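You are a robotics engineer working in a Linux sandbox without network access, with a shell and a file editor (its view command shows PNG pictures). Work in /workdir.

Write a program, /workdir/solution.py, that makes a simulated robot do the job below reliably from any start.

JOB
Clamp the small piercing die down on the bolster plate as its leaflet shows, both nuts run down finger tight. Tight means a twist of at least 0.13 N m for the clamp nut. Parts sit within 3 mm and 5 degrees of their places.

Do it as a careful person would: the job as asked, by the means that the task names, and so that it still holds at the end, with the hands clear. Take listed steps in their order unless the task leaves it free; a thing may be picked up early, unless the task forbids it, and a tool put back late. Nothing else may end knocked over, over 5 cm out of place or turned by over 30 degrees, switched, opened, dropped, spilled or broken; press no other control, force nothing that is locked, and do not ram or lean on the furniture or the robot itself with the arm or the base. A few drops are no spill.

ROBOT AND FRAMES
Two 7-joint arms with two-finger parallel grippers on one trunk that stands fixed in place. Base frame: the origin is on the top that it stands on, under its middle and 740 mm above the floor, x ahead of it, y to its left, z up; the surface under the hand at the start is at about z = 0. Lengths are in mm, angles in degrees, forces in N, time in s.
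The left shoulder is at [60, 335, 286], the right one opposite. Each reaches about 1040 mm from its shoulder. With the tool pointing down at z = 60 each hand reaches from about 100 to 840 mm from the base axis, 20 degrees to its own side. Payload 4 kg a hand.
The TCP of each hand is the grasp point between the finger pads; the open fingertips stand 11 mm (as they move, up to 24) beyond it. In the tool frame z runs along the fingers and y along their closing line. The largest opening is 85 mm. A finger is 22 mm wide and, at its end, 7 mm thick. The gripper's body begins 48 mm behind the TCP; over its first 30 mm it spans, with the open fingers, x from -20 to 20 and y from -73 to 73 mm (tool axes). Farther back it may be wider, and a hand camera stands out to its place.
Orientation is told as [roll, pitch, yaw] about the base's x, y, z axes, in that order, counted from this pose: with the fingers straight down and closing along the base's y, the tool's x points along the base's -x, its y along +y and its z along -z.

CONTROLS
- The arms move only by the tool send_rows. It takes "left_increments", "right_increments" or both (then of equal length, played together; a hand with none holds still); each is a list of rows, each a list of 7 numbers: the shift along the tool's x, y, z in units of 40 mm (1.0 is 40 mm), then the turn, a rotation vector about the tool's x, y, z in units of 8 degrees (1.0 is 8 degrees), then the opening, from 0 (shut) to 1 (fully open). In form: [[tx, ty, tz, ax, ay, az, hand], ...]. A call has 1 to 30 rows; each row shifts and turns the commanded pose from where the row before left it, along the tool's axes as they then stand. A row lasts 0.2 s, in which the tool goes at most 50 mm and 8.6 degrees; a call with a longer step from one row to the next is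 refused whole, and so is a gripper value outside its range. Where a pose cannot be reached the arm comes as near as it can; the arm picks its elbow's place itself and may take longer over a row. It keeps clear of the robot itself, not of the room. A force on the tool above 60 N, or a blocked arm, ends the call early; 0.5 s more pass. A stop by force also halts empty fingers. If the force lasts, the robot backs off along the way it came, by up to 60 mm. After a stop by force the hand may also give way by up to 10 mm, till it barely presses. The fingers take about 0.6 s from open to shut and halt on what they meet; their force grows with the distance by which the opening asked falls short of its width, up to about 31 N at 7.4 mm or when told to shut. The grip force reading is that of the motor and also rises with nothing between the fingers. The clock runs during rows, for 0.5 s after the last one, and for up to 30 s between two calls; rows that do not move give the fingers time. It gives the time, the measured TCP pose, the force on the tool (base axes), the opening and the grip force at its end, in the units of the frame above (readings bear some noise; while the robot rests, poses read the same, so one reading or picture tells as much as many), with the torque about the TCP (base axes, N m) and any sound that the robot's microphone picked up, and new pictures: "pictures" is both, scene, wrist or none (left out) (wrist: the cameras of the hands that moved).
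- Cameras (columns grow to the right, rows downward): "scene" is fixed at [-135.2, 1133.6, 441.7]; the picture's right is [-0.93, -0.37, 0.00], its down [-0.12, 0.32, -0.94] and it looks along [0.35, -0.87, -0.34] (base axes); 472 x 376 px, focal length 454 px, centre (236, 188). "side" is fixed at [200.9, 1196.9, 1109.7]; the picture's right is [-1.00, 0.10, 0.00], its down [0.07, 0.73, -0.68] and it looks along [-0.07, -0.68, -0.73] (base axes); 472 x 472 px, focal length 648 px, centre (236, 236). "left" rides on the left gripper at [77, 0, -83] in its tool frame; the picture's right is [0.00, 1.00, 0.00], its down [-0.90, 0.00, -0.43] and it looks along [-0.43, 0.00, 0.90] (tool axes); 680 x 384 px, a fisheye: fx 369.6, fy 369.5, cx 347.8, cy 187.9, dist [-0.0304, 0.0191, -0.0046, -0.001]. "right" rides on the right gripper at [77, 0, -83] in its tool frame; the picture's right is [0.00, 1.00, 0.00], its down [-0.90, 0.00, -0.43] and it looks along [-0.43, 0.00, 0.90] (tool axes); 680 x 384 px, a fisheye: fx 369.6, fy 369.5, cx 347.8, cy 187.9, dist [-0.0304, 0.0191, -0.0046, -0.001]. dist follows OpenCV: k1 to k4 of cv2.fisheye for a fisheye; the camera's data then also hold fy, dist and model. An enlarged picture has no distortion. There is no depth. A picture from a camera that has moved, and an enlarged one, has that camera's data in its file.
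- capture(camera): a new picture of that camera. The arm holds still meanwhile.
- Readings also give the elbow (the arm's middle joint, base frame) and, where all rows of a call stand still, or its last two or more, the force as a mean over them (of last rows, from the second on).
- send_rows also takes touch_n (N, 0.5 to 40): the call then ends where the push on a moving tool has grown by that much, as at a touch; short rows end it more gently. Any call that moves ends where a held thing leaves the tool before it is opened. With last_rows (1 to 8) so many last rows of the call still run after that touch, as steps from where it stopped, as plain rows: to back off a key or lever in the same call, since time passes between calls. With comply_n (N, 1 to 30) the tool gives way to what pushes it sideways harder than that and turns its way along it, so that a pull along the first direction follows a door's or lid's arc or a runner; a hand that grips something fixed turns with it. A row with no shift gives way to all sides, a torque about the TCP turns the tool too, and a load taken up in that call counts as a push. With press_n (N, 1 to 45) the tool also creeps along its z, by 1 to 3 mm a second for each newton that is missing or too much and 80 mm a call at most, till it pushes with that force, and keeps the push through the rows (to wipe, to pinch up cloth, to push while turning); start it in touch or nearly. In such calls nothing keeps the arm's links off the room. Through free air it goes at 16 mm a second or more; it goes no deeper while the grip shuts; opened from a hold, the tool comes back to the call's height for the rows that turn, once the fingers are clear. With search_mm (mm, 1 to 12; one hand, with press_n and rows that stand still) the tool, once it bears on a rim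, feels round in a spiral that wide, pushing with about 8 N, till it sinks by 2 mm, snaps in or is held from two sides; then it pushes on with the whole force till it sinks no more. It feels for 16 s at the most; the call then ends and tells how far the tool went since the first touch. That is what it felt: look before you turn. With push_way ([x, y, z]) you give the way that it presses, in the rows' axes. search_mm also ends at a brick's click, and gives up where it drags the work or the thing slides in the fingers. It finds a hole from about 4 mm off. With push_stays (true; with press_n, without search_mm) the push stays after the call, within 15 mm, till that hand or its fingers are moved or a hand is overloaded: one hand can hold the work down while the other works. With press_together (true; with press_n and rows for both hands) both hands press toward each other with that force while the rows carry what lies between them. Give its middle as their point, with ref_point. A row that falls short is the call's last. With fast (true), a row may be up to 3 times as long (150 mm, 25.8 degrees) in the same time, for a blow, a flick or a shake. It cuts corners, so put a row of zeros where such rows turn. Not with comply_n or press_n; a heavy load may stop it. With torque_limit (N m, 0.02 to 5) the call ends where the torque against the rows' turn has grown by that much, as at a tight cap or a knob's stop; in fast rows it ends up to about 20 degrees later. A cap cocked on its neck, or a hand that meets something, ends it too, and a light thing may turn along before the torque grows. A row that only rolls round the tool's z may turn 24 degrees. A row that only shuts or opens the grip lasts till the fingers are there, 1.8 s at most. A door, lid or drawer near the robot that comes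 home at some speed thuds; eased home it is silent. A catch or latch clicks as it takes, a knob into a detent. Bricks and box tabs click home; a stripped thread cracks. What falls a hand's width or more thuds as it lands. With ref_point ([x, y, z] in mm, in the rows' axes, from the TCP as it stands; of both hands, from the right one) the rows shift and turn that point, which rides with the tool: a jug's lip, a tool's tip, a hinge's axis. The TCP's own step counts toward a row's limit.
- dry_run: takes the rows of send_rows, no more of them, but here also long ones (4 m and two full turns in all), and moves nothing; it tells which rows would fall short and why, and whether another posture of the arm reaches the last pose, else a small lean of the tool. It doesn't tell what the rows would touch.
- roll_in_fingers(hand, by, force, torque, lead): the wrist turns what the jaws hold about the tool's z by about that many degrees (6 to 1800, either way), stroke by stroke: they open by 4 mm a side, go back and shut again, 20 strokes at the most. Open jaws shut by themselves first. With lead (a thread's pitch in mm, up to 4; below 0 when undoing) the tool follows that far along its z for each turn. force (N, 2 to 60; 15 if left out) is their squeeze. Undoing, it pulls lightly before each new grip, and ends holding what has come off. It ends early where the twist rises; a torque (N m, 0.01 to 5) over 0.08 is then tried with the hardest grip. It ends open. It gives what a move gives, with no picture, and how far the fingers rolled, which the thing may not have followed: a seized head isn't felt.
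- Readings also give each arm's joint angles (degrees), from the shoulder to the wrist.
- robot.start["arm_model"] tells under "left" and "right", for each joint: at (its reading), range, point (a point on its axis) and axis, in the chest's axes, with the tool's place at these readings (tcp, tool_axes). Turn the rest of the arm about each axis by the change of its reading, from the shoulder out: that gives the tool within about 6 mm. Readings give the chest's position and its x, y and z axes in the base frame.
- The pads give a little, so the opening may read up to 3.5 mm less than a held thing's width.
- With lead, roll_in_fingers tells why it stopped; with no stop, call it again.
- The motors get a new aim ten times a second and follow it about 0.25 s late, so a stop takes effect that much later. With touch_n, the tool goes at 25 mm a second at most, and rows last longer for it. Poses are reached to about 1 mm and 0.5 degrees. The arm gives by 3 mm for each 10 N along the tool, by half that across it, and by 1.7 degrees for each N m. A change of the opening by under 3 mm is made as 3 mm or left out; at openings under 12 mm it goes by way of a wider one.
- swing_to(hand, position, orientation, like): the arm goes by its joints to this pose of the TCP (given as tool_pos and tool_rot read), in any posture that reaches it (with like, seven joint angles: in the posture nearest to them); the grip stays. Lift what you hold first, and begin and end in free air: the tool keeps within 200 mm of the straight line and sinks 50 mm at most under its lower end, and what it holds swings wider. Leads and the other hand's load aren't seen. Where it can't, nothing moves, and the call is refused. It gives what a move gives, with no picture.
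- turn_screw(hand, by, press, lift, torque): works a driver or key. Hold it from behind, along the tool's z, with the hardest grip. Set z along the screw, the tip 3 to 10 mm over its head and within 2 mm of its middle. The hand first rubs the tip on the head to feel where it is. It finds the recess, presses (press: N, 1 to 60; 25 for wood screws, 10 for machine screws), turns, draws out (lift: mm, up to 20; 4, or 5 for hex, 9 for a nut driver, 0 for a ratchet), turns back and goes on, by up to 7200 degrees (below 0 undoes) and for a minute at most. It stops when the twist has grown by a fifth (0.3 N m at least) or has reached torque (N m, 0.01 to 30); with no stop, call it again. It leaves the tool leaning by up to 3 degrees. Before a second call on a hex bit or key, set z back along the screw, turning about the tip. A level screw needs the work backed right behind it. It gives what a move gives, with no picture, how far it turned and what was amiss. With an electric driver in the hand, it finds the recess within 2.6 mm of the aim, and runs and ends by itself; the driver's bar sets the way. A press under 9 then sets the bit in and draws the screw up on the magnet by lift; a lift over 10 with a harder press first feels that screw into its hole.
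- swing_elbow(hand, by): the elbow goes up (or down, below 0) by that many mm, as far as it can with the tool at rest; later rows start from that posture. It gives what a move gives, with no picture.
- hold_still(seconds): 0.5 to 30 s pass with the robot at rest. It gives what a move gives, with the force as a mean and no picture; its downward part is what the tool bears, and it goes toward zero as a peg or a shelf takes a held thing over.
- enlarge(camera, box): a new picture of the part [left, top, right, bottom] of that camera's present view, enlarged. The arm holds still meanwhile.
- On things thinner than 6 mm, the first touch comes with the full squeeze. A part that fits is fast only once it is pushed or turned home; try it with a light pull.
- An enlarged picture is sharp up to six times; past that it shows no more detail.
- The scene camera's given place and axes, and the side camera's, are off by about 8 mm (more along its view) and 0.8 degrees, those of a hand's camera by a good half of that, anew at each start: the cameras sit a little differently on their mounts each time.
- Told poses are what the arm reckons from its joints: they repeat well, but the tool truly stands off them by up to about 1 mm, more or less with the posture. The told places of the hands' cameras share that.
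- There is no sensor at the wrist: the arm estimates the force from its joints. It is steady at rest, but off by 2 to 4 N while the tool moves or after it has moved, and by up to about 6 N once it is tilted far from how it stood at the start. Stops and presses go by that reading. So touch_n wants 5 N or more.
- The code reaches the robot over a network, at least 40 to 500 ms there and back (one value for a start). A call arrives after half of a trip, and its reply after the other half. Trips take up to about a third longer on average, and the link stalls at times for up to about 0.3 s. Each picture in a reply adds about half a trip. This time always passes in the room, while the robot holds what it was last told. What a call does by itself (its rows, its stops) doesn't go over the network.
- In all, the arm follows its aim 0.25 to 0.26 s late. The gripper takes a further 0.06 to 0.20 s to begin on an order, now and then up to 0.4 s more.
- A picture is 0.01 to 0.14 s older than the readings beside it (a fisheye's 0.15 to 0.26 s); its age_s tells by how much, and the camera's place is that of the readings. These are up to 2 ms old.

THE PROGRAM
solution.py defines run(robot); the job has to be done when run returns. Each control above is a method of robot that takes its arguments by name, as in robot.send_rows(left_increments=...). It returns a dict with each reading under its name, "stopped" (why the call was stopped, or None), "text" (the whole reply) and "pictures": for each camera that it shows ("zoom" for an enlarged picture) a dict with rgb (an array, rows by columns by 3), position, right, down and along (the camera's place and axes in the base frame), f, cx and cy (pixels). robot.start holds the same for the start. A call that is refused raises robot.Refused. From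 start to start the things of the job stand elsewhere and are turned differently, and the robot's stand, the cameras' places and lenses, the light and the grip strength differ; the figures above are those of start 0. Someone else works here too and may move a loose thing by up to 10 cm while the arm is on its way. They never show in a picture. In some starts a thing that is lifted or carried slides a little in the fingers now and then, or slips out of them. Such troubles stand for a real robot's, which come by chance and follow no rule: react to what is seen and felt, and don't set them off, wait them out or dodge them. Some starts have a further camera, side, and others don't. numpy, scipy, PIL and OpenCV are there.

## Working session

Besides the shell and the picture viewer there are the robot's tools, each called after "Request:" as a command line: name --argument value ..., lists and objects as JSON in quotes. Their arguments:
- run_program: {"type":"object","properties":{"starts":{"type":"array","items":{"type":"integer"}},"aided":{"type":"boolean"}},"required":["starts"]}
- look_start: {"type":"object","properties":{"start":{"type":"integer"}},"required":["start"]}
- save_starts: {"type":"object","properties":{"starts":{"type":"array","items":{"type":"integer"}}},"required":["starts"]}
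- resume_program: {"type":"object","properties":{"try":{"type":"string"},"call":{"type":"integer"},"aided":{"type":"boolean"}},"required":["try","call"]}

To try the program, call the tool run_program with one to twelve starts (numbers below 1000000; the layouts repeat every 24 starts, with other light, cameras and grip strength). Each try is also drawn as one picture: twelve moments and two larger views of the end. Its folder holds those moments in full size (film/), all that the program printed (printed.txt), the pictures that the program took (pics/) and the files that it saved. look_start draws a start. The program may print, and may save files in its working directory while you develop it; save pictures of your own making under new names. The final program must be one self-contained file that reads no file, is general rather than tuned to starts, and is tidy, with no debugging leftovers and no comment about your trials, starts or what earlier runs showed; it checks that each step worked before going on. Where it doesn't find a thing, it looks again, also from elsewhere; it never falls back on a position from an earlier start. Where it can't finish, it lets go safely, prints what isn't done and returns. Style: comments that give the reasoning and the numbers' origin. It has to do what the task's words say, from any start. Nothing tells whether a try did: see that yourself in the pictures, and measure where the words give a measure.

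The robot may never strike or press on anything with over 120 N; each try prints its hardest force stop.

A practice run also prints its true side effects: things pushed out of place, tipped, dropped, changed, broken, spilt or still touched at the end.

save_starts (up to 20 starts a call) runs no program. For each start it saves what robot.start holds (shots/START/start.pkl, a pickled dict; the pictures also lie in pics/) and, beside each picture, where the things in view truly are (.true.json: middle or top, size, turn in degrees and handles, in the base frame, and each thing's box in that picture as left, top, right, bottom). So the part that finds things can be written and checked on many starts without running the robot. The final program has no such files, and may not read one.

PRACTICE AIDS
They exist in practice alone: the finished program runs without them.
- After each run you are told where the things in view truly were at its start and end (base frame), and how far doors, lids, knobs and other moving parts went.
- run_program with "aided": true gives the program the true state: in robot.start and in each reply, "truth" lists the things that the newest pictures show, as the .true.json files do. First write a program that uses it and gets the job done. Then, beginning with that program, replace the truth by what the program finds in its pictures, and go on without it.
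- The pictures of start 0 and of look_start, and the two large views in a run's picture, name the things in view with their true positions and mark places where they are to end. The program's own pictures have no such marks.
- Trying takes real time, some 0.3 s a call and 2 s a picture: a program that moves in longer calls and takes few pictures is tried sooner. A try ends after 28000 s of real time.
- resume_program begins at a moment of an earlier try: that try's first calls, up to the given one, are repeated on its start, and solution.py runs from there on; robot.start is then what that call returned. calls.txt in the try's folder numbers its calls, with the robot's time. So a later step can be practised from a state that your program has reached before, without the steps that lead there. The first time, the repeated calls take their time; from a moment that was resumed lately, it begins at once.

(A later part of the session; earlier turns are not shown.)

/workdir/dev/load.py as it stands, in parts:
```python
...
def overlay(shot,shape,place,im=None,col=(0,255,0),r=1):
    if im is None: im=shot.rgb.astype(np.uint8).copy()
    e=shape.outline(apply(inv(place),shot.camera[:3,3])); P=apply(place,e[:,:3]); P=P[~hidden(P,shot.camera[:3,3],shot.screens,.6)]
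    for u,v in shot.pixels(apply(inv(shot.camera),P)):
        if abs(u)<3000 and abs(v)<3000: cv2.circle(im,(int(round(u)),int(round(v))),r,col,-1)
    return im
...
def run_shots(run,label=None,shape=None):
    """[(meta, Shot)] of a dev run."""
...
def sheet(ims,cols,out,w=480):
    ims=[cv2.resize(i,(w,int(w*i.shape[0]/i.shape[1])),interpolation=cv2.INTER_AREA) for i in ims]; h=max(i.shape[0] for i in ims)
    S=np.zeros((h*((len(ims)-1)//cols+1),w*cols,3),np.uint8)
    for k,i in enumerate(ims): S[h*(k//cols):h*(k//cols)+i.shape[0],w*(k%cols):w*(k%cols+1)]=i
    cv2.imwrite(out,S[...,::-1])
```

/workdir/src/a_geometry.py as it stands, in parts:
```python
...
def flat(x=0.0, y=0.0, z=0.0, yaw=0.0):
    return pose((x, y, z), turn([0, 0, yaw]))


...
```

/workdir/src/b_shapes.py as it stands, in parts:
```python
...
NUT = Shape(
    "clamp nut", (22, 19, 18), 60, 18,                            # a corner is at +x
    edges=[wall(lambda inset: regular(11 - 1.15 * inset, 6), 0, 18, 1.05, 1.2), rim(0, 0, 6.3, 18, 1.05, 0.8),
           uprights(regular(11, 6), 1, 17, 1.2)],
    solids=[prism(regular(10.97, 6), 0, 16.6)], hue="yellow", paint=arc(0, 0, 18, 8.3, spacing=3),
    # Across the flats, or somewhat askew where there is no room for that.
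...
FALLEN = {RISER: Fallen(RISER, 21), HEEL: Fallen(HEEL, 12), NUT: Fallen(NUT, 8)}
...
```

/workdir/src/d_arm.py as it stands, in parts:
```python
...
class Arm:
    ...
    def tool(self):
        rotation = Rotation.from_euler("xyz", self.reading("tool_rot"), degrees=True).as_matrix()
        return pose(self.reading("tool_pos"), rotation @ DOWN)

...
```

```bash
cd /workdir && cat src/f_plan.py
```

```text
# ---------------------------------------------------------------- planning

OVER_ALL = 305.0                       # TCP height at which the fingertips clear the leaflet
PARK = {"left": tool_pose((150, 670, OVER_ALL), -105), "right": tool_pose((290, -540, OVER_ALL), -150)}
CARRY = STUD_TOP + 22                  # nothing in the hand travels lower than this
APPROACH = 30.0                        # the last stretch to a thing is made along the fingers, by feel
PLAY = 10.0                            # the fingers open this much wider than what they take
LEANS = (0, 10, -10, 20, -20, 26, -26, 35, -35)
# A fallen part is taken with the tool leaning thus; a quarter turn later it stands, and the tool
# leans about as far the other way.
RIGHTING = (45, -45, 37, -37, 53, -53)


class Grip:
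    """A way to hold a shape: `pose` is the tool's in the shape's frame."""

    def __init__(self, shape, direction, width, lean=0, along=0.0, tip=None):
        # The tool leans about its closing line, so the pads stay flat on the thing.  Its axis goes
        # through the middle of what the pads cover; the fingers' lowest corner is at the height `tip`.
        tip = shape.tip if tip is None else tip
        rotation = turn([0, 0, direction - 90]) @ turn([0, lean, 0]) @ DOWN
        middle = (max(tip, 0) + shape.height) / 2
        self.depth = (middle - tip - 11 * abs(rotation[2, 0])) / abs(rotation[2, 2])
        # A nut taken askew may turn till its flats lie on the pads.
        self.askew = wrap(direction - 30, 60) if shape is NUT else 0
        self.width = shape.size[1] if self.askew else width
        centre = apply(flat(yaw=direction - 90), (along, 0, middle))
        self.pose = pose(centre + (self.depth - tip_reach(self.width)) * rotation[:, 2], rotation)
        self.opening, self.lean = width + PLAY, lean
        # What is set down, and its pose in the shape's frame: a part is stood up on its far end.
        righting = lean in RIGHTING
        self.gives = shape.part if righting else shape
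        self.frame = shape.frames[int(rotation[1, 2] < 0)] if righting else np.eye(4)
        self.back = 60.0 * righting      # so far back along the fingers, the camera has it in view
        # Fingers that reach below the thing let it go this high.
        lowest = self.tips(inv(self.frame))[:, 2].min()
        self.drop = 1.5 - lowest if lowest < 0.9 else 0.0
        # Things slide in the fingers by several mm, so a grip on less than 10 mm is a poor one.
        if righting:
            self.cost = abs(abs(lean) - 45) / 10 + max(0, 5 - self.depth - along * np.sign(-lean)) / 2 + self.drop / 4
        else:
            self.cost = abs(lean) / 10 + abs(self.askew) / 8 + abs(along) / 5 + max(0, 10 - shape.height + tip)

    def tips(self, place):
        """The corners of the fingertips, for a thing at that place."""
        return apply(place @ self.pose, [(11 * a, (self.width / 2 + 4) * b, tip_reach(self.width)) for a, b in SIGNS])

    def over(self, place):
        """The tool's pose at the carrying height, over a thing at that place."""
        tool = place @ self.pose
        return raised(tool @ flat(z=-self.back), CARRY - place[2, 3] + self.back * tool[2, 2])

    def release(self, target):
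        """The place of the shape at the moment when it is let go for a target."""
        return raised(target, self.drop) @ inv(self.frame)


def grips_of(shape, leans, deep):
    """The ways to hold a shape, the best first; deep ones reach below it."""
    # Long things can also be taken off their middle, where there is no room for better.
    shares = (0, 0.15, -0.15, 0.3, -0.3) if shape in (RISER, STRAP) or shape is not shape.part else (0,)
    grips = [Grip(shape, direction, width, lean, share * shape.size[0 if direction % 180 else 1], tip)
             for direction, width in shape.grips if leans is not RIGHTING or direction % 180 == 0
             for share in shares for lean in leans
             for tip in ([shape.tip, REST_FLOOR + 2 - REST.height] if deep else [shape.tip])]
    return sorted((grip for grip in grips if grip.depth > -0.5 and grip.drop < 8), key=lambda grip: grip.cost)


def alike(shape, place):
    """The poses that are as good as this one."""
    period = 30 if shape is NUT else shape.period or 30
    return [place @ flat(yaw=yaw) for yaw in range(0, 360, period)]


def hand_gap(tool, boxes, spheres):
    """Least distance from boxes in the tool frame to spheres."""
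    near = spheres[norm(spheres[:, :3] - apply(tool, (0, 0, -130)), axis=1) - spheres[:, 3] < 230]
    return box_gap(boxes, np.c_[apply(inv(tool), near[:, :3]), near[:, 3]])


class Planner:
    """Chooses arms, grips and routes that keep clear of what is on the bench."""

    def __init__(self, bench, arms):
        self.bench, self.arms = bench, arms
        self.active = None               # the arm that is not parked
        self.failed = []                 # (arm, tool pose) that were tried in vain

    def arms_in_turn(self):
        return sorted(self.arms, key=lambda arm: arm is not self.active)

    @contextlib.contextmanager
    def trying(self, arm, tool):
        """If the way to a grip runs into trouble, later plans keep away from that grip."""
        try:
            yield
        except Trouble:
            self.failed.append((arm, tool))
            raise

    def parked_other(self, arm):
        """Spheres for the other arm, with the 15 mm that the robot itself keeps from it."""
        other = next(other for other in self.arms if other is not arm)
        corners = [other.shoulder * [1, 1, 0], other.shoulder, *other.links(PARK[other.name]), PARK[other.name][:3, 3]]
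        return np.vstack([rod(a, b, LINK_RADIUS + 15) for a, b in zip(corners, corners[1:])])

    @staticmethod
    def room(arm, tool, boxes, spheres):
        """(Room round hand and forearm, strain) at a pose; no room if it is out of reach."""
        strain = arm.strain(tool)
        if strain == np.inf:
            return -np.inf, strain
        elbow, wrist = arm.links(tool)
        high = spheres[spheres[:, 2] + spheres[:, 3] > 200]
        links = min(rod_gap(elbow, wrist, high), rod_gap(wrist, wrist + 140 * tool[:3, 2], high))
        return min(hand_gap(tool, boxes, spheres), links - LINK_RADIUS), strain

    def effort(self, arm, place, grip, spheres):
        """How hard it is to come straight down to a grip on a thing at that place; inf if it can't be."""
        tool, boxes = place @ grip.pose, hand_boxes(grip.opening)
        failures = sum(arm is tried and norm(tool[:3, 3] - there[:3, 3]) < 20
                       and norm(turn_vector(inv(tool) @ there)) < 25 for tried, there in self.failed)
        tips, body = grip.tips(place), apply(tool, box_corners(boxes[6:])) - (0, 0, 5)
        if any(point[2] < self.bench.ground(point) + 0.3 for point in [*tips, *body[body[:, 2] < PLATE_TOP]]):
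            return np.inf
        spheres = spheres[spheres[:, 2] + spheres[:, 3] > tips[:, 2].min() - 0.3]
        worst = 0.0
        for there in (tool, tool @ flat(z=-APPROACH), raised(tool, 30), raised(tool, 60), grip.over(place)):
            gap, strain = self.room(arm, there, boxes, spheres)
            if gap < 1.0:
                return np.inf
            worst = max(worst, strain + max(0, 8 - gap) / 2)
        return worst + 10 * failures

    def transfer(self, thing, targets, leans=LEANS):
        """The easiest (cost, arm, grip, target) that takes a thing to one of the targets."""
        best, spheres = (np.inf, None, None, None), self.bench.spheres(without=thing)
        on_rib = self.bench.on_rest(thing.place[:3, 3]) and abs(thing.place[2, 3] - REST.height) < 1
        for arm in self.arms_in_turn():
            around = np.vstack([spheres, self.parked_other(arm)])
            for grip in grips_of(thing.shape, leans, deep=on_rib and thing.shape is WASHER):
                cost = grip.cost + 0.5 * (arm is not self.active)
                if cost >= best[0]:
                    break
                cost += self.effort(arm, thing.place, grip, around)
                for target in targets:
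                    if cost < best[0]:
                        total = cost + self.effort(arm, grip.release(target), grip, around)
                        best = (total, arm, grip, target) if total < best[0] else best
        return best

    def free_spots(self, thing):
        """Spots in the open middle of the bench, roomy and near ones first; each as poses at several yaws."""
        spheres = self.bench.spheres(without=thing)
        spheres = spheres[spheres[:, 2] - spheres[:, 3] < CARRY]
        grid = np.array(list(itertools.product(range(180, 560, 20), range(-100, 620, 20))), float)
        room = np.array([(norm(spheres[:, :2] - point, axis=1) - spheres[:, 3]).min() for point in grid])
        spots = []
        for index in np.argsort(0.1 * norm(grid - thing.place[:2, 3], axis=1) - np.minimum(room, 100)):
            spot = flat(*grid[index])
            if room[index] > thing.shape.radius + 15 and not self.bench.taken(spot) \
                    and all(apart(spot, other) > 80 for other in spots):
                spots.append(spot)
        return [[spot @ flat(yaw=yaw) for yaw in range(0, 360, 45)] for spot in spots[:6]]

    def by_way_of_bench(self, thing, targets, leans):
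        """Where no one grip serves both ends: a transfer to a free spot from which one does."""
        start, best = thing.place, (np.inf, None, None, None)
        for stops in self.free_spots(thing):
            for stop in stops:
                thing.place = stop
                onward = self.transfer(thing, targets, leans)[0]
                thing.place = start
                if onward < best[0]:
                    cost, *rest = self.transfer(thing, [stop])
                    best = (cost + onward, *rest) if cost + onward < best[0] else best
            if best[1]:
                break
        return best

    def route(self, arm, goal):
        """Poses from where the arm is to a goal; both are at the carrying height or above."""
        boxes = hand_boxes(arm.width if arm.load else max(arm.width, arm.opening))
        if arm.load:
            corners = apply(arm.load.held, arm.load.shape.corners)
            boxes = np.vstack([boxes, [[corners.min(axis=0), corners.max(axis=0)]]])
        spheres = np.vstack([self.bench.tall(), self.parked_other(arm)])
        start = arm.aim
        # A wide berth on the way, or what the ends allow.
        gaps = [self.room(arm, end, boxes, spheres)[0] for end in (start, goal)]
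        least = min([25.0] + [gap - 2 for gap in gaps if gap > -np.inf])
        if gaps[1] < 0:
            raise Trouble(f"no room for the {arm.name} hand where it should go")
        halfway = (arm.wound_yaw(start) + arm.wound_yaw(goal)) / 2
        side = np.sign(arm.shoulder[1])
        for via in (None, (330, 260 * side), (330, 100), (330, 520 * side), (230, 100 * side)):
            for height in (0, 190, 240, OVER_ALL, OVER_ALL + 45):
                first, last = (raised(end, max(0, height - end[2, 3])) for end in (start, goal))
                middle = [tool_pose((*via, max(first[2, 3], last[2, 3])), halfway)] if via else []
                corners = [start, first] + middle + [last, goal]
                legs = [(a, b) for a, b in zip(corners, corners[1:]) if not np.allclose(a, b)]
                path = [step for leg in legs for step in arm.steps(*leg)]
                if all(self.room(arm, step, boxes, spheres)[0] >= least for step in path[1:]):
                    # The joints take a curve from one pose to the next: 4 mm off the line in 100 mm.
                    return [step for leg in legs for step in arm.steps(*leg, 100.0 if least > 10 else 50.0, 35.0)]
        raise Trouble(f"no clear way for the {arm.name} arm")
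```

```bash
cd /workdir && cat src/g_job.py; cat dev/notes.py dev/mkresume.py dev/load.py
```

```text
# ---------------------------------------------------------------- the job

# Hand places (x, y, yaw) from which every spot of the bench is seen from two sides.
SURVEY = {"left": [(420, 520, -130), (190, 560, -120), (280, 240, -190)],
          "right": [(230, -30, -150), (420, -70, -170), (340, 170, -110)]}
# The leaflet's steps: each part with its seat on the bolster and the top of the posts that it goes
# over.  A strap has its bend over the middle of the heel block and its open end on the die's shoe.
STEPS = ([(RISER, flat(side * DOWEL_X, 0, PLATE_TOP, 90), DOWEL_TOP) for side in (1, -1)]
         + [(DIE, flat(0, 0, RISER_TOP), DOWEL_TOP)]
         + [(HEEL, flat(side * RING_X, 0, PLATE_TOP), PLATE_TOP) for side in (1, -1)]
         + [(STRAP, flat(yaw=yaw) @ flat(RING_X - 38, 0, SHOE_TOP), STUD_TOP) for yaw in (0, 180)]
         + [(WASHER, flat(side * STUD_X, 0, STRAP_TOP), STUD_TOP) for side in (1, -1)]
         + [(NUT, flat(side * STUD_X, 0, WASHER_TOP), STUD_TOP) for side in (1, -1)])
HOVER = 14.0                           # a part is checked this far above what it will meet
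DOWN_WITHIN = 2.5                      # the arm and the pictures tell a height to about 1 mm each
PILOT = 10.0                           # a nut drops this far over the stud's plain end
TWIST = 0.28                           # N m: twice what is asked, since the wrist only estimates it
SEEN, PLAINLY_SEEN = 0.5, 0.7          # share of its outline that a part shows when it is there
OFF_SEAT, OFF_ANGLE = 2.2, 3.5         # of the 3 mm and 5 degrees allowed, leaving room for error


class Job:
    def __init__(self, robot):
        self.robot = robot
        self.arms = [Arm(robot, "left"), Arm(robot, "right")]
        self.bench = Bench()
        self.planner = Planner(self.bench, self.arms)
        self.thing = None                # the part that is being worked on

    # ------------------------------------------------------------ getting about

    def travel(self, arm, goal):
        """Go to a pose at the carrying height or above, with the other arm parked."""
        active = self.planner.active
        if active not in (None, arm):
            self.travel(active, PARK[active.name])
        self.planner.active = arm
        for step in self.planner.route(arm, goal):
            arm.swing(step)
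        if not arm.load and abs(arm.width - arm.opening) > 2:
            arm.set_opening(arm.opening)

    def try_travel(self, arm, goal):
        """The same for a pose that is not needed; whether there was a way."""
        try:
            self.planner.route(arm, goal)
        except Trouble:
            return False
        self.travel(arm, goal)
        return True

    def rise(self, arm):
        """Straight up, till hand and load are at the carrying height."""
        lowest = apply(arm.aim, (0, 0, tip_reach(arm.width)))[2] - 11 * abs(arm.aim[2, 0])
        if arm.load:
            lowest = min(lowest, apply(arm.aim @ arm.load.held, arm.load.shape.corners)[:, 2].min())
        stopped = lowest < CARRY - 1 and arm.move(raised(arm.aim, CARRY - lowest), stride=18.0)
        if stopped:
            raise Trouble(f"the {arm.name} arm stopped as it rose: {stopped}")

    def let_go(self, arm):
        arm.load = None
        arm.set_opening(arm.width + PLAY)
        self.rise(arm)

    # ------------------------------------------------------------ finding things

    def survey(self, arm, turned=0):
        arm.opening = FULL_OPENING
        return [arm.look() for x, y, yaw in SURVEY[arm.name]
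                if self.try_travel(arm, tool_pose((x, y, OVER_ALL), yaw + turned))]

    def measure_camera(self, arm):
        """Four views of the bolster, a quarter turn apart and from two heights."""
        plate = self.bench.bolster.place
        outward = arm.easy_yaw(plate[:2, 3])
        for side in (1, -1):
            shots = []
            for along, height, yaw in ((-40, 240, -135), (40, 150, -45), (-40, 150, 45), (40, 240, 135)):
                self.travel(arm, tool_pose(apply(plate, (side * along, 0, height)), outward + side * yaw))
                shots.append(arm.look(apply(plate, (side * along / 2, 0, 40)), 130))
            mount, plate, share = calibrate(shots, plate)
            note('calibrate', arm.name, six(inv(CAMERA) @ mount), six(plate), share)
            if share > 0.65:
                arm.mount, self.bench.bolster.place = mount, plate
                return
        raise Trouble(f"the {arm.name} camera's views of the bolster do not agree")

    def get_bearings(self):
        """Find the bolster, measure both cameras against it, and map the bench."""
        bench, shots = self.bench, []
        for arm in self.arms:
            arm.swing(tool_pose((*arm.aim[:2, 3], OVER_ALL), arm.easy_yaw(arm.aim[:2, 3])))
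        self.arms[1].swing(PARK["right"])
        for arm in self.arms:
            own = self.survey(arm)
            for turned in (50, -50, None):
                found = [] if bench.bolster else sightings(own, BOLSTER)
                if found and found[0][0] > 0.6:
                    bench.bolster = Thing(BOLSTER, found[0][1])
                if bench.bolster:
                    break
                if turned is None:
                    raise Trouble("the bolster plate is not to be seen")
                own += self.survey(arm, turned)
            shots += own
            self.measure_camera(arm)
            for shot in own:
                shot.mount = arm.mount
        bench.leaflet = find_leaflet(shots)
        bench.others = [Thing(BLANK, place) for _, place in sightings(shots, BLANK)
                        if not bench.bolster.covers(place[:3, 3], 60) and not bench.taken(place)][:1]
        note('leaflet', bench.leaflet[:2, 3], float(yaw_of(bench.leaflet)), [thing.place[:2, 3] for thing in bench.others])
        self.take_stock(shots, 1.35)

    def take_stock(self, shots, least):
        """Note the missing parts that wide views show, and have a close look at the doubtful ones."""
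        self.bench.take_stock(shots, least)
        for thing in list(self.bench.loose):
            if thing.doubtful:
                self.look_up(thing)

    def restock(self):
        """Look round, from ever new sides and with ever less doubt; whether no part is missing."""
        shots = []
        for turned, least in ((0, 1.35), (50, 1.2), (-50, 1.0), (100, 0.9)):
            for arm in self.planner.arms_in_turn():
                if self.bench.missing():
                    shots = shots[-3:] + self.survey(arm, turned)
                    self.take_stock(shots, least)
        return not self.bench.missing()

    def look_up(self, thing):
        """Go to where a thing should be and look; if it is not there, it counts as missing."""
        middle, screens = apply(thing.place, [thing.shape.middle]), self.bench.screens(without=thing)
        x, y, _ = middle[0]
        views = ((arm, tool_pose((x, y, height), arm.easy_yaw((x, y)) + yaw)) for height in (CARRY + 35, OVER_ALL)
                 for arm in self.planner.arms_in_turn() for yaw in (0, 45, -45, 90, -90, 135, -135))
        arm = next((arm for arm, view in views if not hidden(middle, (view @ CAMERA)[:3, 3], screens, 0)[0]
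                    and self.try_travel(arm, view)), None)
        if not (arm and self.spot(arm, thing)):
            self.bench.lose(thing)

    def close_look(self, arm, thing, margin):
        shot = arm.look(apply(thing.place, thing.shape.middle), thing.shape.radius + margin)
        return shot.behind(self.bench.screens(without=thing))

    def spot(self, arm, thing):
        """Look closely for a thing where it was last seen, standing or on its side; whether it is there."""
        part, (x, y, floor) = thing.shape.part, thing.place[:3, 3]
        shots, fits = [self.close_look(arm, thing, 30)], {}
        note('shot', 'spot', shots[0], part, thing.place)
        for shape in (part, FALLEN[part]) if part in FALLEN else (part,):
            finds = search(shots[0], shape, (x - 24, y - 24), (x + 24, y + 24), WIDE_SEARCH[shape][0] / 2, floor, 2)
            tried = [best_fit(shots, shape, find) for score, find in finds
                     if score > 0.85 or score > 0.35 and right_colour(shots[0], shape, find)]
            note('spot', shape.name, shape is not part, [round(find[0], 2) for find in finds], [round(fit[1], 2) for fit in tried])
            if tried:
                fits[shape] = max(tried, key=lambda fit: fit[1])
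        if not fits:
            return False
        if max(share for _, share in fits.values()) < PLAINLY_SEEN:
            # It may lie higher, lower or aslant.  A second view from another side settles that.
            for yaw in (70, -70, 35, -35):
                if self.try_travel(arm, flat(x, y, 20, yaw) @ flat(-x, -y) @ arm.aim):
                    shots.append(self.close_look(arm, thing, 30))
                    note('shot', 'spot2', shots[1], part, thing.place)
                    break
            fits = {shape: self.fit_freely(shots, shape, place) for shape, (place, _) in fits.items()}
        shape = max(fits, key=lambda shape: fits[shape][1] + 0.05 * (shape is thing.shape))
        place, share = fits[shape]
        if share > SEEN:
            thing.seen_at(place, shape)
        return share > SEEN

    def fit_freely(self, shots, shape, guess):
        """Pose and share for a thing at any height and tilt, starting from a fit to the first shot."""
        ray = guess[:3, 3] - shots[0].camera[:3, 3]
        free, share = max((best_fit(shots, shape, pose(ray * z / ray[2]) @ guess, ANYHOW, (6, 4) + NARROWING)
                           for z in (0, 6, -6, 12, -12)), key=lambda fit: fit[1])
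        x, y, z = apply(free, shape.middle) - shape.middle
        ground = self.bench.ground(free[:3, 3])
        # More unknowns always fit a little better, so they have to earn their place.
        fits = [(0.15, free, share),
                (0.07, *refine(shots, shape, flat(x, y, max(z, ground), yaw_of(free)), AT_ANY_HEIGHT))]
        fits += [(0, *refine(shots, shape, flat(x, y, floor, yaw_of(free)), ON_TABLE))
                 for floor in (ground, REST.height) if floor >= ground]
        note(' two views', shape is not shape.part, [round(fit[2], 2) for fit in fits], six(free))
        return max((fit for fit in fits if apply(fit[1], shape.middle)[2] > ground + shape.height / 2 - 1.5),
                   key=lambda fit: fit[2] - fit[0])[1:]

    # ------------------------------------------------------------ handling

    def pick(self, arm, thing, grip):
        """Take a thing that the hand stands over, and lift it."""
        shape, goal = thing.shape, thing.place @ grip.pose
        near = goal @ flat(z=-max(APPROACH, shape.height - shape.tip + 10))
        path = arm.steps(arm.aim, near, 20.0) + [near]
        with self.planner.trying(arm, goal):
            if not arm.can_follow(path + [goal]):
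                raise Trouble(f"the {arm.name} arm cannot get at the {shape.name} that way")
            stopped = arm.play(path)
            if not stopped:
                arm.home_in(near)
                stopped = arm.lower(goal)
            note(' down', stopped, six(inv(goal) @ arm.tool), arm.reading('force'))
            if stopped and arm.tool[2, 3] > goal[2, 3] + 1.5:
                raise Trouble(f"the fingers met something on their way to the {shape.name}")
        arm.home_in(goal)
        arm.set_opening(0)
        note(' grip', arm.width, grip.width, six(inv(goal) @ arm.tool), arm.reading('force'))
        if not grip.width - 4.5 < arm.width < grip.opening - PLAY + 1.5:
            raise Trouble(f"the fingers shut to {arm.width:.0f} mm at the {shape.name}")
        # The pads have set it straight.  It has not left its place yet, so its height is
        # known, and one picture shows how it sits in the hand.
        guess = arm.tool @ inv(grip.pose)
        guess[2, 3] = thing.place[2, 3]
        shot = arm.look(apply(guess, shape.middle), norm(shape.size) / 2 + 6)
        spread = (1.5, 1.5, 1.0, 0.01, 0.01, 1 + abs(grip.askew) / 4 if shape.period else 0.01)
        place, share = max((refine([shot], shape, guess @ flat(yaw=yaw), spread) for yaw in {0, grip.askew}),
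                           key=lambda fit: fit[1])
        note('shot', 'held', shot, shape, guess)
        note(' held', share, six(inv(guess) @ place))
        if share < SEEN:
            raise Trouble(f"the {shape.name} does not sit in the fingers as it should")
        arm.load = Load(thing, grip, inv(shot.tool) @ place @ grip.frame, arm.width)
        self.rise(arm)

    def check_hold(self, arm):
        """See anew how the load sits in the fingers, for it may have slid."""
        shape, held = arm.load.shape, arm.load.held
        shot = arm.look(apply(arm.tool @ held, shape.middle), norm(shape.size) / 2 + 10)
        fits = []
        for slide in (0, 3, 6, 9, 12):
            # Between flat pads it can shift along the tool's x and z and turn about its y.
            slid = inv(shot.tool) @ raised(shot.tool @ held, -slide)
            pivot = pose(apply(slid, shape.middle))
            x, share = align([shot], shape,
                             lambda x, shot: (shot.tool @ pivot @ nudge(x) @ inv(pivot) @ slid, shot.camera),
                             (1.5, 0.6, 2, 0.3, 2, 0.3), NARROWING)
            fits.append((share - 0.05 * (slide > 0), pivot @ nudge(x) @ inv(pivot) @ slid))
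        share, seen = max(fits, key=lambda fit: fit[0])
        note(' in hand', [round(fit[0], 2) for fit in fits], six(inv(held) @ seen), arm.width)
        note('shot', 'hold', shot, shape, shot.tool @ held)
        if share > SEEN:
            arm.load.held = seen

    def plate_shift(self, arm, point):
        """How the bolster round a point seems to be displaced in the arm's present posture.

        The arm misjudges its own place by a millimetre or two, differently in each posture.
        Load and bolster seen from one and the same place share that error, so it drops out.
        """
        plate = self.bench.bolster.place
        shot = arm.look(point, 110).behind(self.bench.screens(without=arm.load.thing)
                                           + moved_solids(arm.tool @ arm.load.held, arm.load.shape.solids))
        seen, share = refine([shot], BOLSTER, plate, (1.5, 1.5, 1.0, 0.15, 0.15, 0.3), (4, 3, 2, 1.2, 0.8))
        note(' plate', share, apply(seen @ inv(plate), point) - point, turn_vector(seen @ inv(plate)))
        note('shot', 'plate', shot, BOLSTER, plate)
        return seen @ inv(plate) if share > SEEN else np.eye(4)

    def put(self, arm, place, posts=0.0, short=0.0):
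        """Set the load down at a place, or `short` above it, over posts that rise so high from there.

        The thing is then noted at that place as the arm reckons it in its present posture.
        """
        load = arm.load
        target = place = place @ flat(yaw=yaw_of(load.grip.pose @ load.held) if load.grip.askew else 0)

        def tool_for(height):
< truncated lines 271-273 >
            return (apply(arm.tool @ load.held, load.shape.middle) - apply(target, load.shape.middle))[2] - short

        hover = max(posts, short) + HOVER
        self.travel(arm, tool_for(CARRY - apply(place, load.shape.corners)[:, 2].min()))
        for _ in range(3):
            arm.move(tool_for(hover), stride=15.0)
            self.check_hold(arm)
            if self.bench.bolster.covers(place[:3, 3]):
                target = self.plate_shift(arm, place[:3, 3]) @ place
            arm.home_in(tool_for(hover))
            stopped = arm.lower(tool_for(short if load.grip.drop else short - 3))
            note(' put', bool(stopped), gap(), six(inv(target) @ arm.tool @ load.held), arm.reading('force'))
            if gap() > DOWN_WITHIN:
                self.check_hold(arm)
            if gap() > DOWN_WITHIN and posts:
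                if gap() + short > posts - 5:
                    arm.feel_for_hole()
                else:
                    # On the posts, but binding: firmer, and giving way to them.
                    arm.lower(tool_for(short - 3), 2.5 * TOUCH, comply_n=4.0)
                note(' pushed', arm.reply['stopped'], gap(), arm.reading('force'))
            if gap() < DOWN_WITHIN:
                arm.move(arm.tool)       # take the push off
                load.thing.shape, load.thing.place = load.shape, target
                return
        raise Trouble(f"the {load.shape.name} stops {gap():.0f} mm above its place")

    def set_aside(self, arm):
        """Set the load down at a free spot."""
        self.rise(arm)
        thing, grip = arm.load.thing, arm.load.grip
        spheres = np.vstack([self.bench.spheres(without=thing), self.planner.parked_other(arm)])
        for place in itertools.chain(*self.planner.free_spots(thing)):
            if self.planner.effort(arm, grip.release(place), grip, spheres) < 3:
                self.put(arm, place, short=grip.drop)
                return
        raise Trouble(f"there is no free spot for the {thing.shape.name}")

    def off_seat(self, arm, thing):
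        """What a picture shows to be amiss with a part that should be at its place, or None."""
        shot = self.close_look(arm, thing, 15)
        place, share = refine([shot], thing.shape, thing.place, ON_TABLE)
        angle = abs(yaw_of(inv(thing.place) @ place)) if thing.shape.period else 0
        note(' check', thing.shape.name, share, six(inv(thing.place) @ place))
        note('shot', 'check', shot, thing.shape, thing.place)
        if share < SEEN:
            return f"the {thing.shape.name} is not seen at its place"
        if apart(place, thing.place) > OFF_SEAT or angle > OFF_ANGLE:
            return f"the {thing.shape.name} is {apart(place, thing.place):.1f} mm and {angle:.0f} degrees off"
        return None

    # ------------------------------------------------------------ nuts

    def see_nut(self, arm, seat):
        """The pose of a nut that is somewhere on its stud."""
        shot = arm.look(apply(seat, (0, 0, 16)), 28).behind(self.bench.screens(without=self.thing))
        fits = [refine([shot], NUT, seat @ flat(0, 0, z, yaw), (0.4, 0.4, 2, 0.01, 0.01, 8))
                for z in range(0, 16, 3) for yaw in (0, 20, 40)]
        place, share = max(fits, key=lambda fit: fit[1])
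        note(' nut', share, six(inv(seat) @ place))
        note('shot', 'nut', shot, NUT, seat)
        if share < SEEN:
            raise Trouble("the clamp nut is not seen on its stud")
        return flat(*seat[:2, 3], max(place[2, 3], seat[2, 3]), yaw_of(place))

    def roll(self, arm, by):
        """Turn the nut (clockwise from above if positive); whether the twist asked was reached."""
        arm.load = None
        arm.take(self.robot.roll_in_fingers(hand=arm.name, by=by, lead=float(np.sign(by) * PITCH), torque=TWIST))
        arm.opening = arm.width
        note(' roll', by, arm.reply.get('fingers rolled'), arm.reply['stopped'], arm.tool[:3, 3], arm.width, arm.reading('force'))
        return "rose to the torque" in (arm.reply["stopped"] or "")

    def run_down(self, arm, seat):
        """Turn a nut that is held on the end of its stud till it is tight on the washer."""
        tight = self.roll(arm, 360)      # the first turn, while it is still held square
        for _ in range(10):
            nut = self.see_nut(arm, seat)
            gap = nut[2, 3] - seat[2, 3]
            if tight and gap > 2.5:
                # Stiff before it is down: it is crossed on the thread, so back off and start anew.
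                self.roll(arm, -360)
                arm.set_opening(NUT.size[1] + PLAY)
                tight = False
                continue
            # The fingers go on the stud's axis, square to the flats and clear of the washer.
            grips = [nut @ Grip(NUT, direction, NUT.size[1], tip=4.5).pose for direction in range(30, 390, 60)]
            goal = min(grips, key=lambda goal: norm(turn_vector(inv(arm.aim) @ goal)))
            arm.lower(goal)
            arm.home_in(goal)
            # A nut that was tight and does not budge at a second try is done.
            was_tight, tight = tight, self.roll(arm, int(min(1800, 360 * gap / PITCH + 360)))
            if was_tight and tight:
                return
        raise Trouble("the clamp nut does not run down")

    # ------------------------------------------------------------ one step of the leaflet

    def choose(self, part, seat):
        """The thing, arm, grip and target of the next move, and whether that target is the seat."""
        things = [thing for thing in self.bench.loose if thing.shape.part is part]
        # One that lies on the bolster is in the way, so it goes first; next comes one that has fallen over.
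        things = ([thing for thing in things if self.bench.bolster.covers(thing.place[:3, 3])][:1]
                  or [thing for thing in things if thing.shape is not part][:1] or things)
        standing = things[0].shape is part
        if standing:
            # A nut is turned about the tool's axis, so the tool must not lean.
            targets, leans = alike(part, self.bench.bolster.place @ seat), (0,) if part is NUT else LEANS
        else:
            targets, leans = sum(self.planner.free_spots(things[0])[:4], []), RIGHTING
        for planner in (self.planner.transfer, self.planner.by_way_of_bench):
            plans = [(*planner(thing, targets, leans), thing) for thing in things]
            cost, arm, grip, target, thing = min(plans, key=lambda plan: plan[0])
            if arm:
                note('PLAN', part.name, arm.name, planner.__name__, cost, grip.width, grip.lean, grip.askew, grip.drop, thing.place[:3, 3], target[:3, 3])
                return thing, arm, grip, target, standing and planner == self.planner.transfer
        raise Trouble(f"neither arm can get at the {part.name}")

    def move_part(self, shape, seat, posts):
        """Take a part to its seat, or else to a spot where it can be gripped better; whether it is seated."""
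        seen = None
        for _ in range(5):
            thing, arm, grip, target, direct = self.choose(shape, seat)
            self.thing, arm.opening = thing, grip.opening
            with self.planner.trying(arm, thing.place @ grip.pose):
                self.travel(arm, grip.over(thing.place))
            if seen == (arm, thing):
                break
            if not self.spot(arm, thing):
                self.bench.lose(thing)
                raise Trouble(f"the {shape.name} is not where it was")
            seen = arm, thing
        else:
            raise Trouble(f"no way to take the {shape.name} holds good on a close look")
        self.pick(arm, thing, grip)
        if not direct:
            self.put(arm, target, short=grip.drop)
            self.let_go(arm)
            return False
        short = STUD_TOP - PILOT - seat[2, 3] if shape is NUT else grip.drop
        self.put(arm, target, max(0.0, posts - seat[2, 3]), short)
        if shape is NUT:
            self.run_down(arm, thing.place)
        self.let_go(arm)
        amiss = shape is not NUT and self.off_seat(arm, thing)
        if amiss:
            raise Trouble(amiss)
        thing.place = target
        self.bench.loose.remove(thing)
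        self.bench.mounted.append(thing)
        return True

    def free_hand(self):
        """Set down whatever the working hand holds, and lift the hand clear."""
        arm = self.planner.active
        if arm is None:
            return
        with contextlib.suppress(Trouble):
            if arm.load:
                self.set_aside(arm)
                arm.load = None
        with contextlib.suppress(Trouble):
            if arm.load:
                arm.lower(raised(arm.aim, -arm.aim[2, 3]))
        with contextlib.suppress(Trouble):
            self.let_go(arm)

    def mount(self, shape, seat, posts):
        for _ in range(10):
            try:
                if self.thing in self.bench.loose:
                    self.look_up(self.thing)
                if not self.restock():
                    break
                if self.move_part(shape, seat, posts):
                    return
                self.thing = None
            except Trouble as trouble:
                print(f"Trying again: {trouble}.")
                note(self.planner.active.tool[:3, 3], self.planner.active.reply['stopped'], truth(self, shape))
                self.free_hand()
        missing = self.bench.missing()
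        raise Trouble(f"a {missing[0].name} is nowhere to be seen" if missing else f"the {shape.name} won't go on")


def run(robot):
    job, done = Job(robot), 0
    try:
        job.get_bearings()
        for step in STEPS:
            job.mount(*step)
            done += 1
        print("The die is clamped: all parts are at their places and both nuts are tight.")
    except (Trouble, robot.Refused) as trouble:
        print(f"Not done: {trouble}. Still to be mounted: {', '.join(step[0].name for step in STEPS[done:])}.")
        job.free_hand()


SHOTS = []


def note(*words):
    if isinstance(words[0], str) and words[0] == 'shot':
        import pickle
        shot = words[2]
        SHOTS.append(dict(label=words[1], f=shot.focal, centre=shot.centre, tool=shot.tool, mount=shot.mount, screens=shot.screens,
                          sum=int(shot.rgb[::7, ::7].astype(np.int64).sum()), shape=words[3].name, place=words[4]))
        pickle.dump(SHOTS, open('shots.pkl', 'wb'))
        return
    np.set_printoptions(suppress=True, linewidth=200)
    print(*[np.round(w, 2) if isinstance(w, (float, np.ndarray)) else w for w in words])


def six(m):
    return np.r_[m[:3, 3], turn_vector(m)]


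def truth(job, shape):
    reply = job.robot.capture(camera=job.planner.active.name)
    return [{k: v for k, v in t.items() if k not in ('name', 'box', 'size')} for t in reply.get('truth', []) if shape.name == t['name']]
# dev/mkresume.py RUN nmounted active [nsteps] -> /tmp/tail.py : goes on with the job from a moment of RUN
import sys,re,pickle,numpy as np
sys.path.insert(0,'/workdir'); import lay
run=sys.argv[1]; s=int(run.split('start')[1])%24; cal=[]
for l in open(f'/workdir/runs/{run}/printed.txt'):
    if l.startswith('calibrate'): v=re.findall(r'\[(.*?)\]',l); cal.append([[float(x) for x in w.split()] for w in v[:2]])
m=pickle.load(open(f'/workdir/shots/{s}/start.pkl','rb'))['arm_model']
m={a:{k:np.array(v).tolist() for k,v in d.items() if k in('at','point','axis','tool_axes')} for a,d in m.items() if a in ('left','right')}
t=[t for t in lay.things(s) if t['name']=='clamping leaflet'][0]
open('/tmp/tail.py','w').write(f'''
def run(robot):
    robot.start['pictures']={{n:robot.capture(camera=n)['pictures'][n] for n in ('left','right')}}
    robot.start['arm_model']={m}
    job=Job(robot); b=job.bench; cal={cal[-2:]}
    for arm,(m,p) in zip(job.arms,cal):
        arm.mount=CAMERA@nudge(np.array(m)); arm.opening=arm.width
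    b.bolster=Thing(BOLSTER,nudge(np.array(cal[1][1]))); b.leaflet=flat({t['centre'][0]},{t['centre'][1]},0,{t['yaw']}+90)@flat(-95,-1.5)
    b.others=[Thing(BLANK,flat(cal[1][1][0]-15,cal[1][1][1]-475,0,90))]
    b.mounted=[Thing(s[0],b.bolster.place@s[1]) for s in STEPS[:{sys.argv[2]}]]; job.planner.active=job.arms[{sys.argv[3]}]
    job.free_hand()
    for step in STEPS[{sys.argv[2]}:][:{sys.argv[4] if len(sys.argv)>4 else 99}]: job.mount(*step)
    print('The die is clamped (resumed)')
''')
import pickle,glob,json,time,sys
sys.path.insert(0,"/workdir")
for f in sorted(glob.glob('/workdir/src/[a-z]_*.py')): exec(compile(open(f).read(),f,'exec'))
np.set_printoptions(precision=2,suppress=True,linewidth=200)
def overlay(shot,shape,place,im=None,col=(0,255,0),r=1):
    if im is None: im=shot.rgb.astype(np.uint8).copy()
    e=shape.outline(apply(inv(place),shot.camera[:3,3])); P=apply(place,e[:,:3]); P=P[~hidden(P,shot.camera[:3,3],shot.screens,.6)]
    for u,v in shot.pixels(apply(inv(shot.camera),P)):
        if abs(u)<3000 and abs(v)<3000: cv2.circle(im,(int(round(u)),int(round(v))),r,col,-1)
    return im
def saved_shot(path,mount=CAMERA,width=85):
    j=json.load(open(path.replace('.png','.json'))); j['rgb']=cv2.imread(path)[...,::-1]
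    R=Rotation.from_matrix(np.array([j['right'],j['down'],j['along']]).T@CAMERA[:3,:3].T).as_matrix()
    return Shot(j,pose(np.array(j['position'])-R@CAMERA[:3,3],R),mount,[box_solid(b) for b in hand_boxes(width)[:6]])
def crop(shot,im,point,r,size=500):
    c=shot.pixels(apply(inv(shot.camera),point)); h=r/shot.grain(point); k=size/(2*h)
    return cv2.warpAffine(im,np.array([[k,0,size/2-k*c[0]],[0,k,size/2-k*c[1]]]),(size,size),flags=cv2.INTER_CUBIC)
exec(open("/workdir/dev/notes.py").read())
SHAPES={s.name:s for s in (BOLSTER,RISER,DIE,HEEL,STRAP,WASHER,NUT)}
def run_shots(run,label=None,shape=None):
    """[(meta, Shot)] of a dev run."""
    d=f'/workdir/runs/{run}'; metas=pickle.load(open(d+'/shots.pkl','rb')); files=sorted(glob.glob(d+'/pics/*zoom.json')); js=[json.load(open(f)) for f in files]; out=[]; k=0
    for m in metas:
        if (label and m['label'] not in label) or (shape and shape not in m['shape']): continue
        for f,j in zip(files,js):
            if abs(j['f']-m['f'])<0.2 and norm(np.array(j['position'])-(m['tool']@CAMERA)[:3,3])<3:
                rgb=cv2.imread(f.replace('.json','.png'))[...,::-1]
                if int(rgb[::7,::7].astype(np.int64).sum())==m['sum']:
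                    s=Shot(dict(rgb=rgb,f=m['f'],cx=m['centre'][0]+.5,cy=m['centre'][1]+.5),m['tool'],m['mount'],[]); s.screens=m['screens']
                    m=dict(m,file=f.replace('.json','.png'),shape=SHAPES[m['shape']]); out.append((m,s)); break
    return out
def sheet(ims,cols,out,w=480):
    ims=[cv2.resize(i,(w,int(w*i.shape[0]/i.shape[1])),interpolation=cv2.INTER_AREA) for i in ims]; h=max(i.shape[0] for i in ims)
    S=np.zeros((h*((len(ims)-1)//cols+1),w*cols,3),np.uint8)
    for k,i in enumerate(ims): S[h*(k//cols):h*(k//cols)+i.shape[0],w*(k%cols):w*(k%cols+1)]=i
    cv2.imwrite(out,S[...,::-1])
```

```bash
cd /workdir && sed -n 262,276p src/g_job.py; head -80 runs/031_start3/printed.txt; wc runs/031_start3/printed.txt; ls runs/031_start3 runs/031_start3/pics | head -60
```

```text
    def put(self, arm, place, posts=0.0, short=0.0):
        """Set the load down at a place, or `short` above it, over posts that rise so high from there.

        The thing is then noted at that place as the arm reckons it in its present posture.
        """
        load = arm.load
        target = place = place @ flat(yaw=yaw_of(load.grip.pose @ load.held) if load.grip.askew else 0)

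        def tool_for(height):
            return raised(target, height) @ inv(load.held)

        def gap():
            return (apply(arm.tool @ load.held, load.shape.middle) - apply(target, load.shape.middle))[2] - short

        hover = max(posts, short) + HOVER
stock clamp nut True 1.59 [508.93  69.67   0.  ] 0.0
spot clamp nut False [0.26, 0.15] []
spot clamp nut True [0.34, 0.21] []
stock clamp nut True 1.22 [346.95 128.96  62.  ] 0.0
spot clamp nut False [0.39, 0.28] [0.24]
spot clamp nut True [0.37, 0.31] [0.41]
 two views False [0.32, 0.34, 0.0] [334.7  119.39  48.43   4.7   -0.49  47.55]
 two views True [0.68, 0.83, 0.0] [360.15 122.42  47.62   2.1   -1.44  -0.66]
Trying again: neither arm can get at the clamp nut.
[345.6 128.8 177.9] None [{'centre': [510.0, 77.0, 10.0], 'yaw': -19.0, 'tilt': 90, 'foot_top_z': [-5.0, 24.0]}, {'centre': [346.0, 252.0, 89.0], 'yaw': -75.0, 'tilt': 0, 'foot_top_z': [80.0, 98.0]}]
Trying again: neither arm can get at the clamp nut.
[345.6 128.8 177.7] None [{'centre': [510.0, 77.0, 10.0], 'yaw': -19.0, 'tilt': 90, 'foot_top_z': [-5.0, 24.0]}, {'centre': [346.0, 252.0, 89.0], 'yaw': -75.0, 'tilt': 0, 'foot_top_z': [80.0, 98.0]}]
Trying again: neither arm can get at the clamp nut.
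[345.6 128.8 177.7] None [{'centre': [510.0, 77.0, 10.0], 'yaw': -19.0, 'tilt': 90, 'foot_top_z': [-5.0, 24.0]}, {'centre': [346.0, 252.0, 89.0], 'yaw': -75.0, 'tilt': 0, 'foot_top_z': [80.0, 98.0]}]
Trying again: neither arm can get at the clamp nut.
[345.6 128.8 177.7] None [{'centre': [510.0, 77.0, 10.0], 'yaw': -19.0, 'tilt': 90, 'foot_top_z': [-5.0, 24.0]}, {'centre': [346.0, 252.0, 89.0], 'yaw': -75.0, 'tilt': 0, 'foot_top_z': [80.0, 98.0]}]
Trying again: neither arm can get at the clamp nut.
[345.7 128.8 177.7] None [{'centre': [510.0, 77.0, 10.0], 'yaw': -19.0, 'tilt': 90, 'foot_top_z': [-5.0, 24.0]}, {'centre': [346.0, 252.0, 89.0], 'yaw': -75.0, 'tilt': 0, 'foot_top_z': [80.0, 98.0]}]
Trying again: neither arm can get at the clamp nut.
[345.6 128.8 177.7] None [{'centre': [510.0, 77.0, 10.0], 'yaw': -19.0, 'tilt': 90, 'foot_top_z': [-5.0, 24.0]}, {'centre': [346.0, 252.0, 89.0], 'yaw': -75.0, 'tilt': 0, 'foot_top_z': [80.0, 98.0]}]
Trying again: neither arm can get at the clamp nut.
[345.6 128.8 177.7] None [{'centre': [510.0, 77.0, 10.0], 'yaw': -19.0, 'tilt': 90, 'foot_top_z': [-5.0, 24.0]}, {'centre': [346.0, 252.0, 89.0], 'yaw': -75.0, 'tilt': 0, 'foot_top_z': [80.0, 98.0]}]
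Trying again: neither arm can get at the clamp nut.
[345.7 128.8 177.7] None [{'centre': [510.0, 77.0, 10.0], 'yaw': -19.0, 'tilt': 90, 'foot_top_z': [-5.0, 24.0]}, {'centre': [346.0, 252.0, 89.0], 'yaw': -75.0, 'tilt': 0, 'foot_top_z': [80.0, 98.0]}]
Trying again: neither arm can get at the clamp nut.
[345.6 128.8 177.7] None [{'centre': [510.0, 77.0, 10.0], 'yaw': -19.0, 'tilt': 90, 'foot_top_z': [-5.0, 24.0]}, {'centre': [346.0, 252.0, 89.0], 'yaw': -75.0, 'tilt': 0, 'foot_top_z': [80.0, 98.0]}]
Trying again: neither arm can get at the clamp nut.
[345.6 128.8 177.7] None [{'centre': [510.0, 77.0, 10.0], 'yaw': -19.0, 'tilt': 90, 'foot_top_z': [-5.0, 24.0]}, {'centre': [346.0, 252.0, 89.0], 'yaw': -75.0, 'tilt': 0, 'foot_top_z': [80.0, 98.0]}]
Traceback (most recent call last):
  File "solution.py", line 1751, in run
    for step in STEPS[10:][:99]: job.mount(*step)
                                 ~~~~~~~~~^^^^^^^
  File "solution.py", line 1702, in mount
    raise Trouble(f"a {missing[0].name} is nowhere to be seen" if missing else f"the {shape.name} won't go on")
<run_path>.Trouble: the clamp nut won't go on
  39  501 3529 runs/031_start3/printed.txt
runs/031_start3:
calls.txt
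film
film.png
pics
printed.txt
shots.pkl
solution.py

runs/031_start3/pics:
583_left.json
583_left.png
584_right.json
584_right.png
594_zoom.json
594_zoom.png
598_zoom.json
598_zoom.png
604_zoom.json
604_zoom.png
617_zoom.json
617_zoom.png
620_zoom.json
620_zoom.png
624_zoom.json
624_zoom.png
630_zoom.json
630_zoom.png
639_zoom.json
639_zoom.png
642_zoom.json
642_zoom.png
646_zoom.json
646_zoom.png
649_zoom.json
649_zoom.png
653_zoom.json
653_zoom.png
654_right.json
654_right.png
657_right.json
657_right.png
659_right.json
659_right.png
662_right.json
662_right.png
664_right.json
664_right.png
667_right.json
667_right.png
669_right.json
669_right.png
671_right.json
671_right.png
674_right.json
674_right.png
676_right.json
676_right.png
```

```bash
cd /workdir && cat > dev/t22.py <<'E'
exec(open('dev/load.py').read())
ims=[]
for m,s in run_shots('031_start3'):
    print(m['label'],m['file'],s.tool[:3,3],m['place'][:3,3],s.rgb.shape)
    im=overlay(s,FALLEN[NUT],flat(510,77,0,-19+90),r=2)
    ims.append(im)
for f in ('594','598','604'):
    ims.append(cv2.imread(f'runs/031_start3/pics/{f}_zoom.png')[...,::-1])
sheet(ims,3,'/tmp/a.png',600)
E
python3 dev/t22.py
```

```text
spot /workdir/runs/031_start3/pics/630_zoom.png [508.9  69.9 158.3] [508.93  69.67   0.  ] (680, 680, 3)
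spot /workdir/runs/031_start3/pics/649_zoom.png [346.7 129.6 158. ] [346.95 128.96  62.  ] (680, 680, 3)
spot2 /workdir/runs/031_start3/pics/653_zoom.png [345.6 128.8 177.9] [346.95 128.96  62.  ] (680, 680, 3)
```

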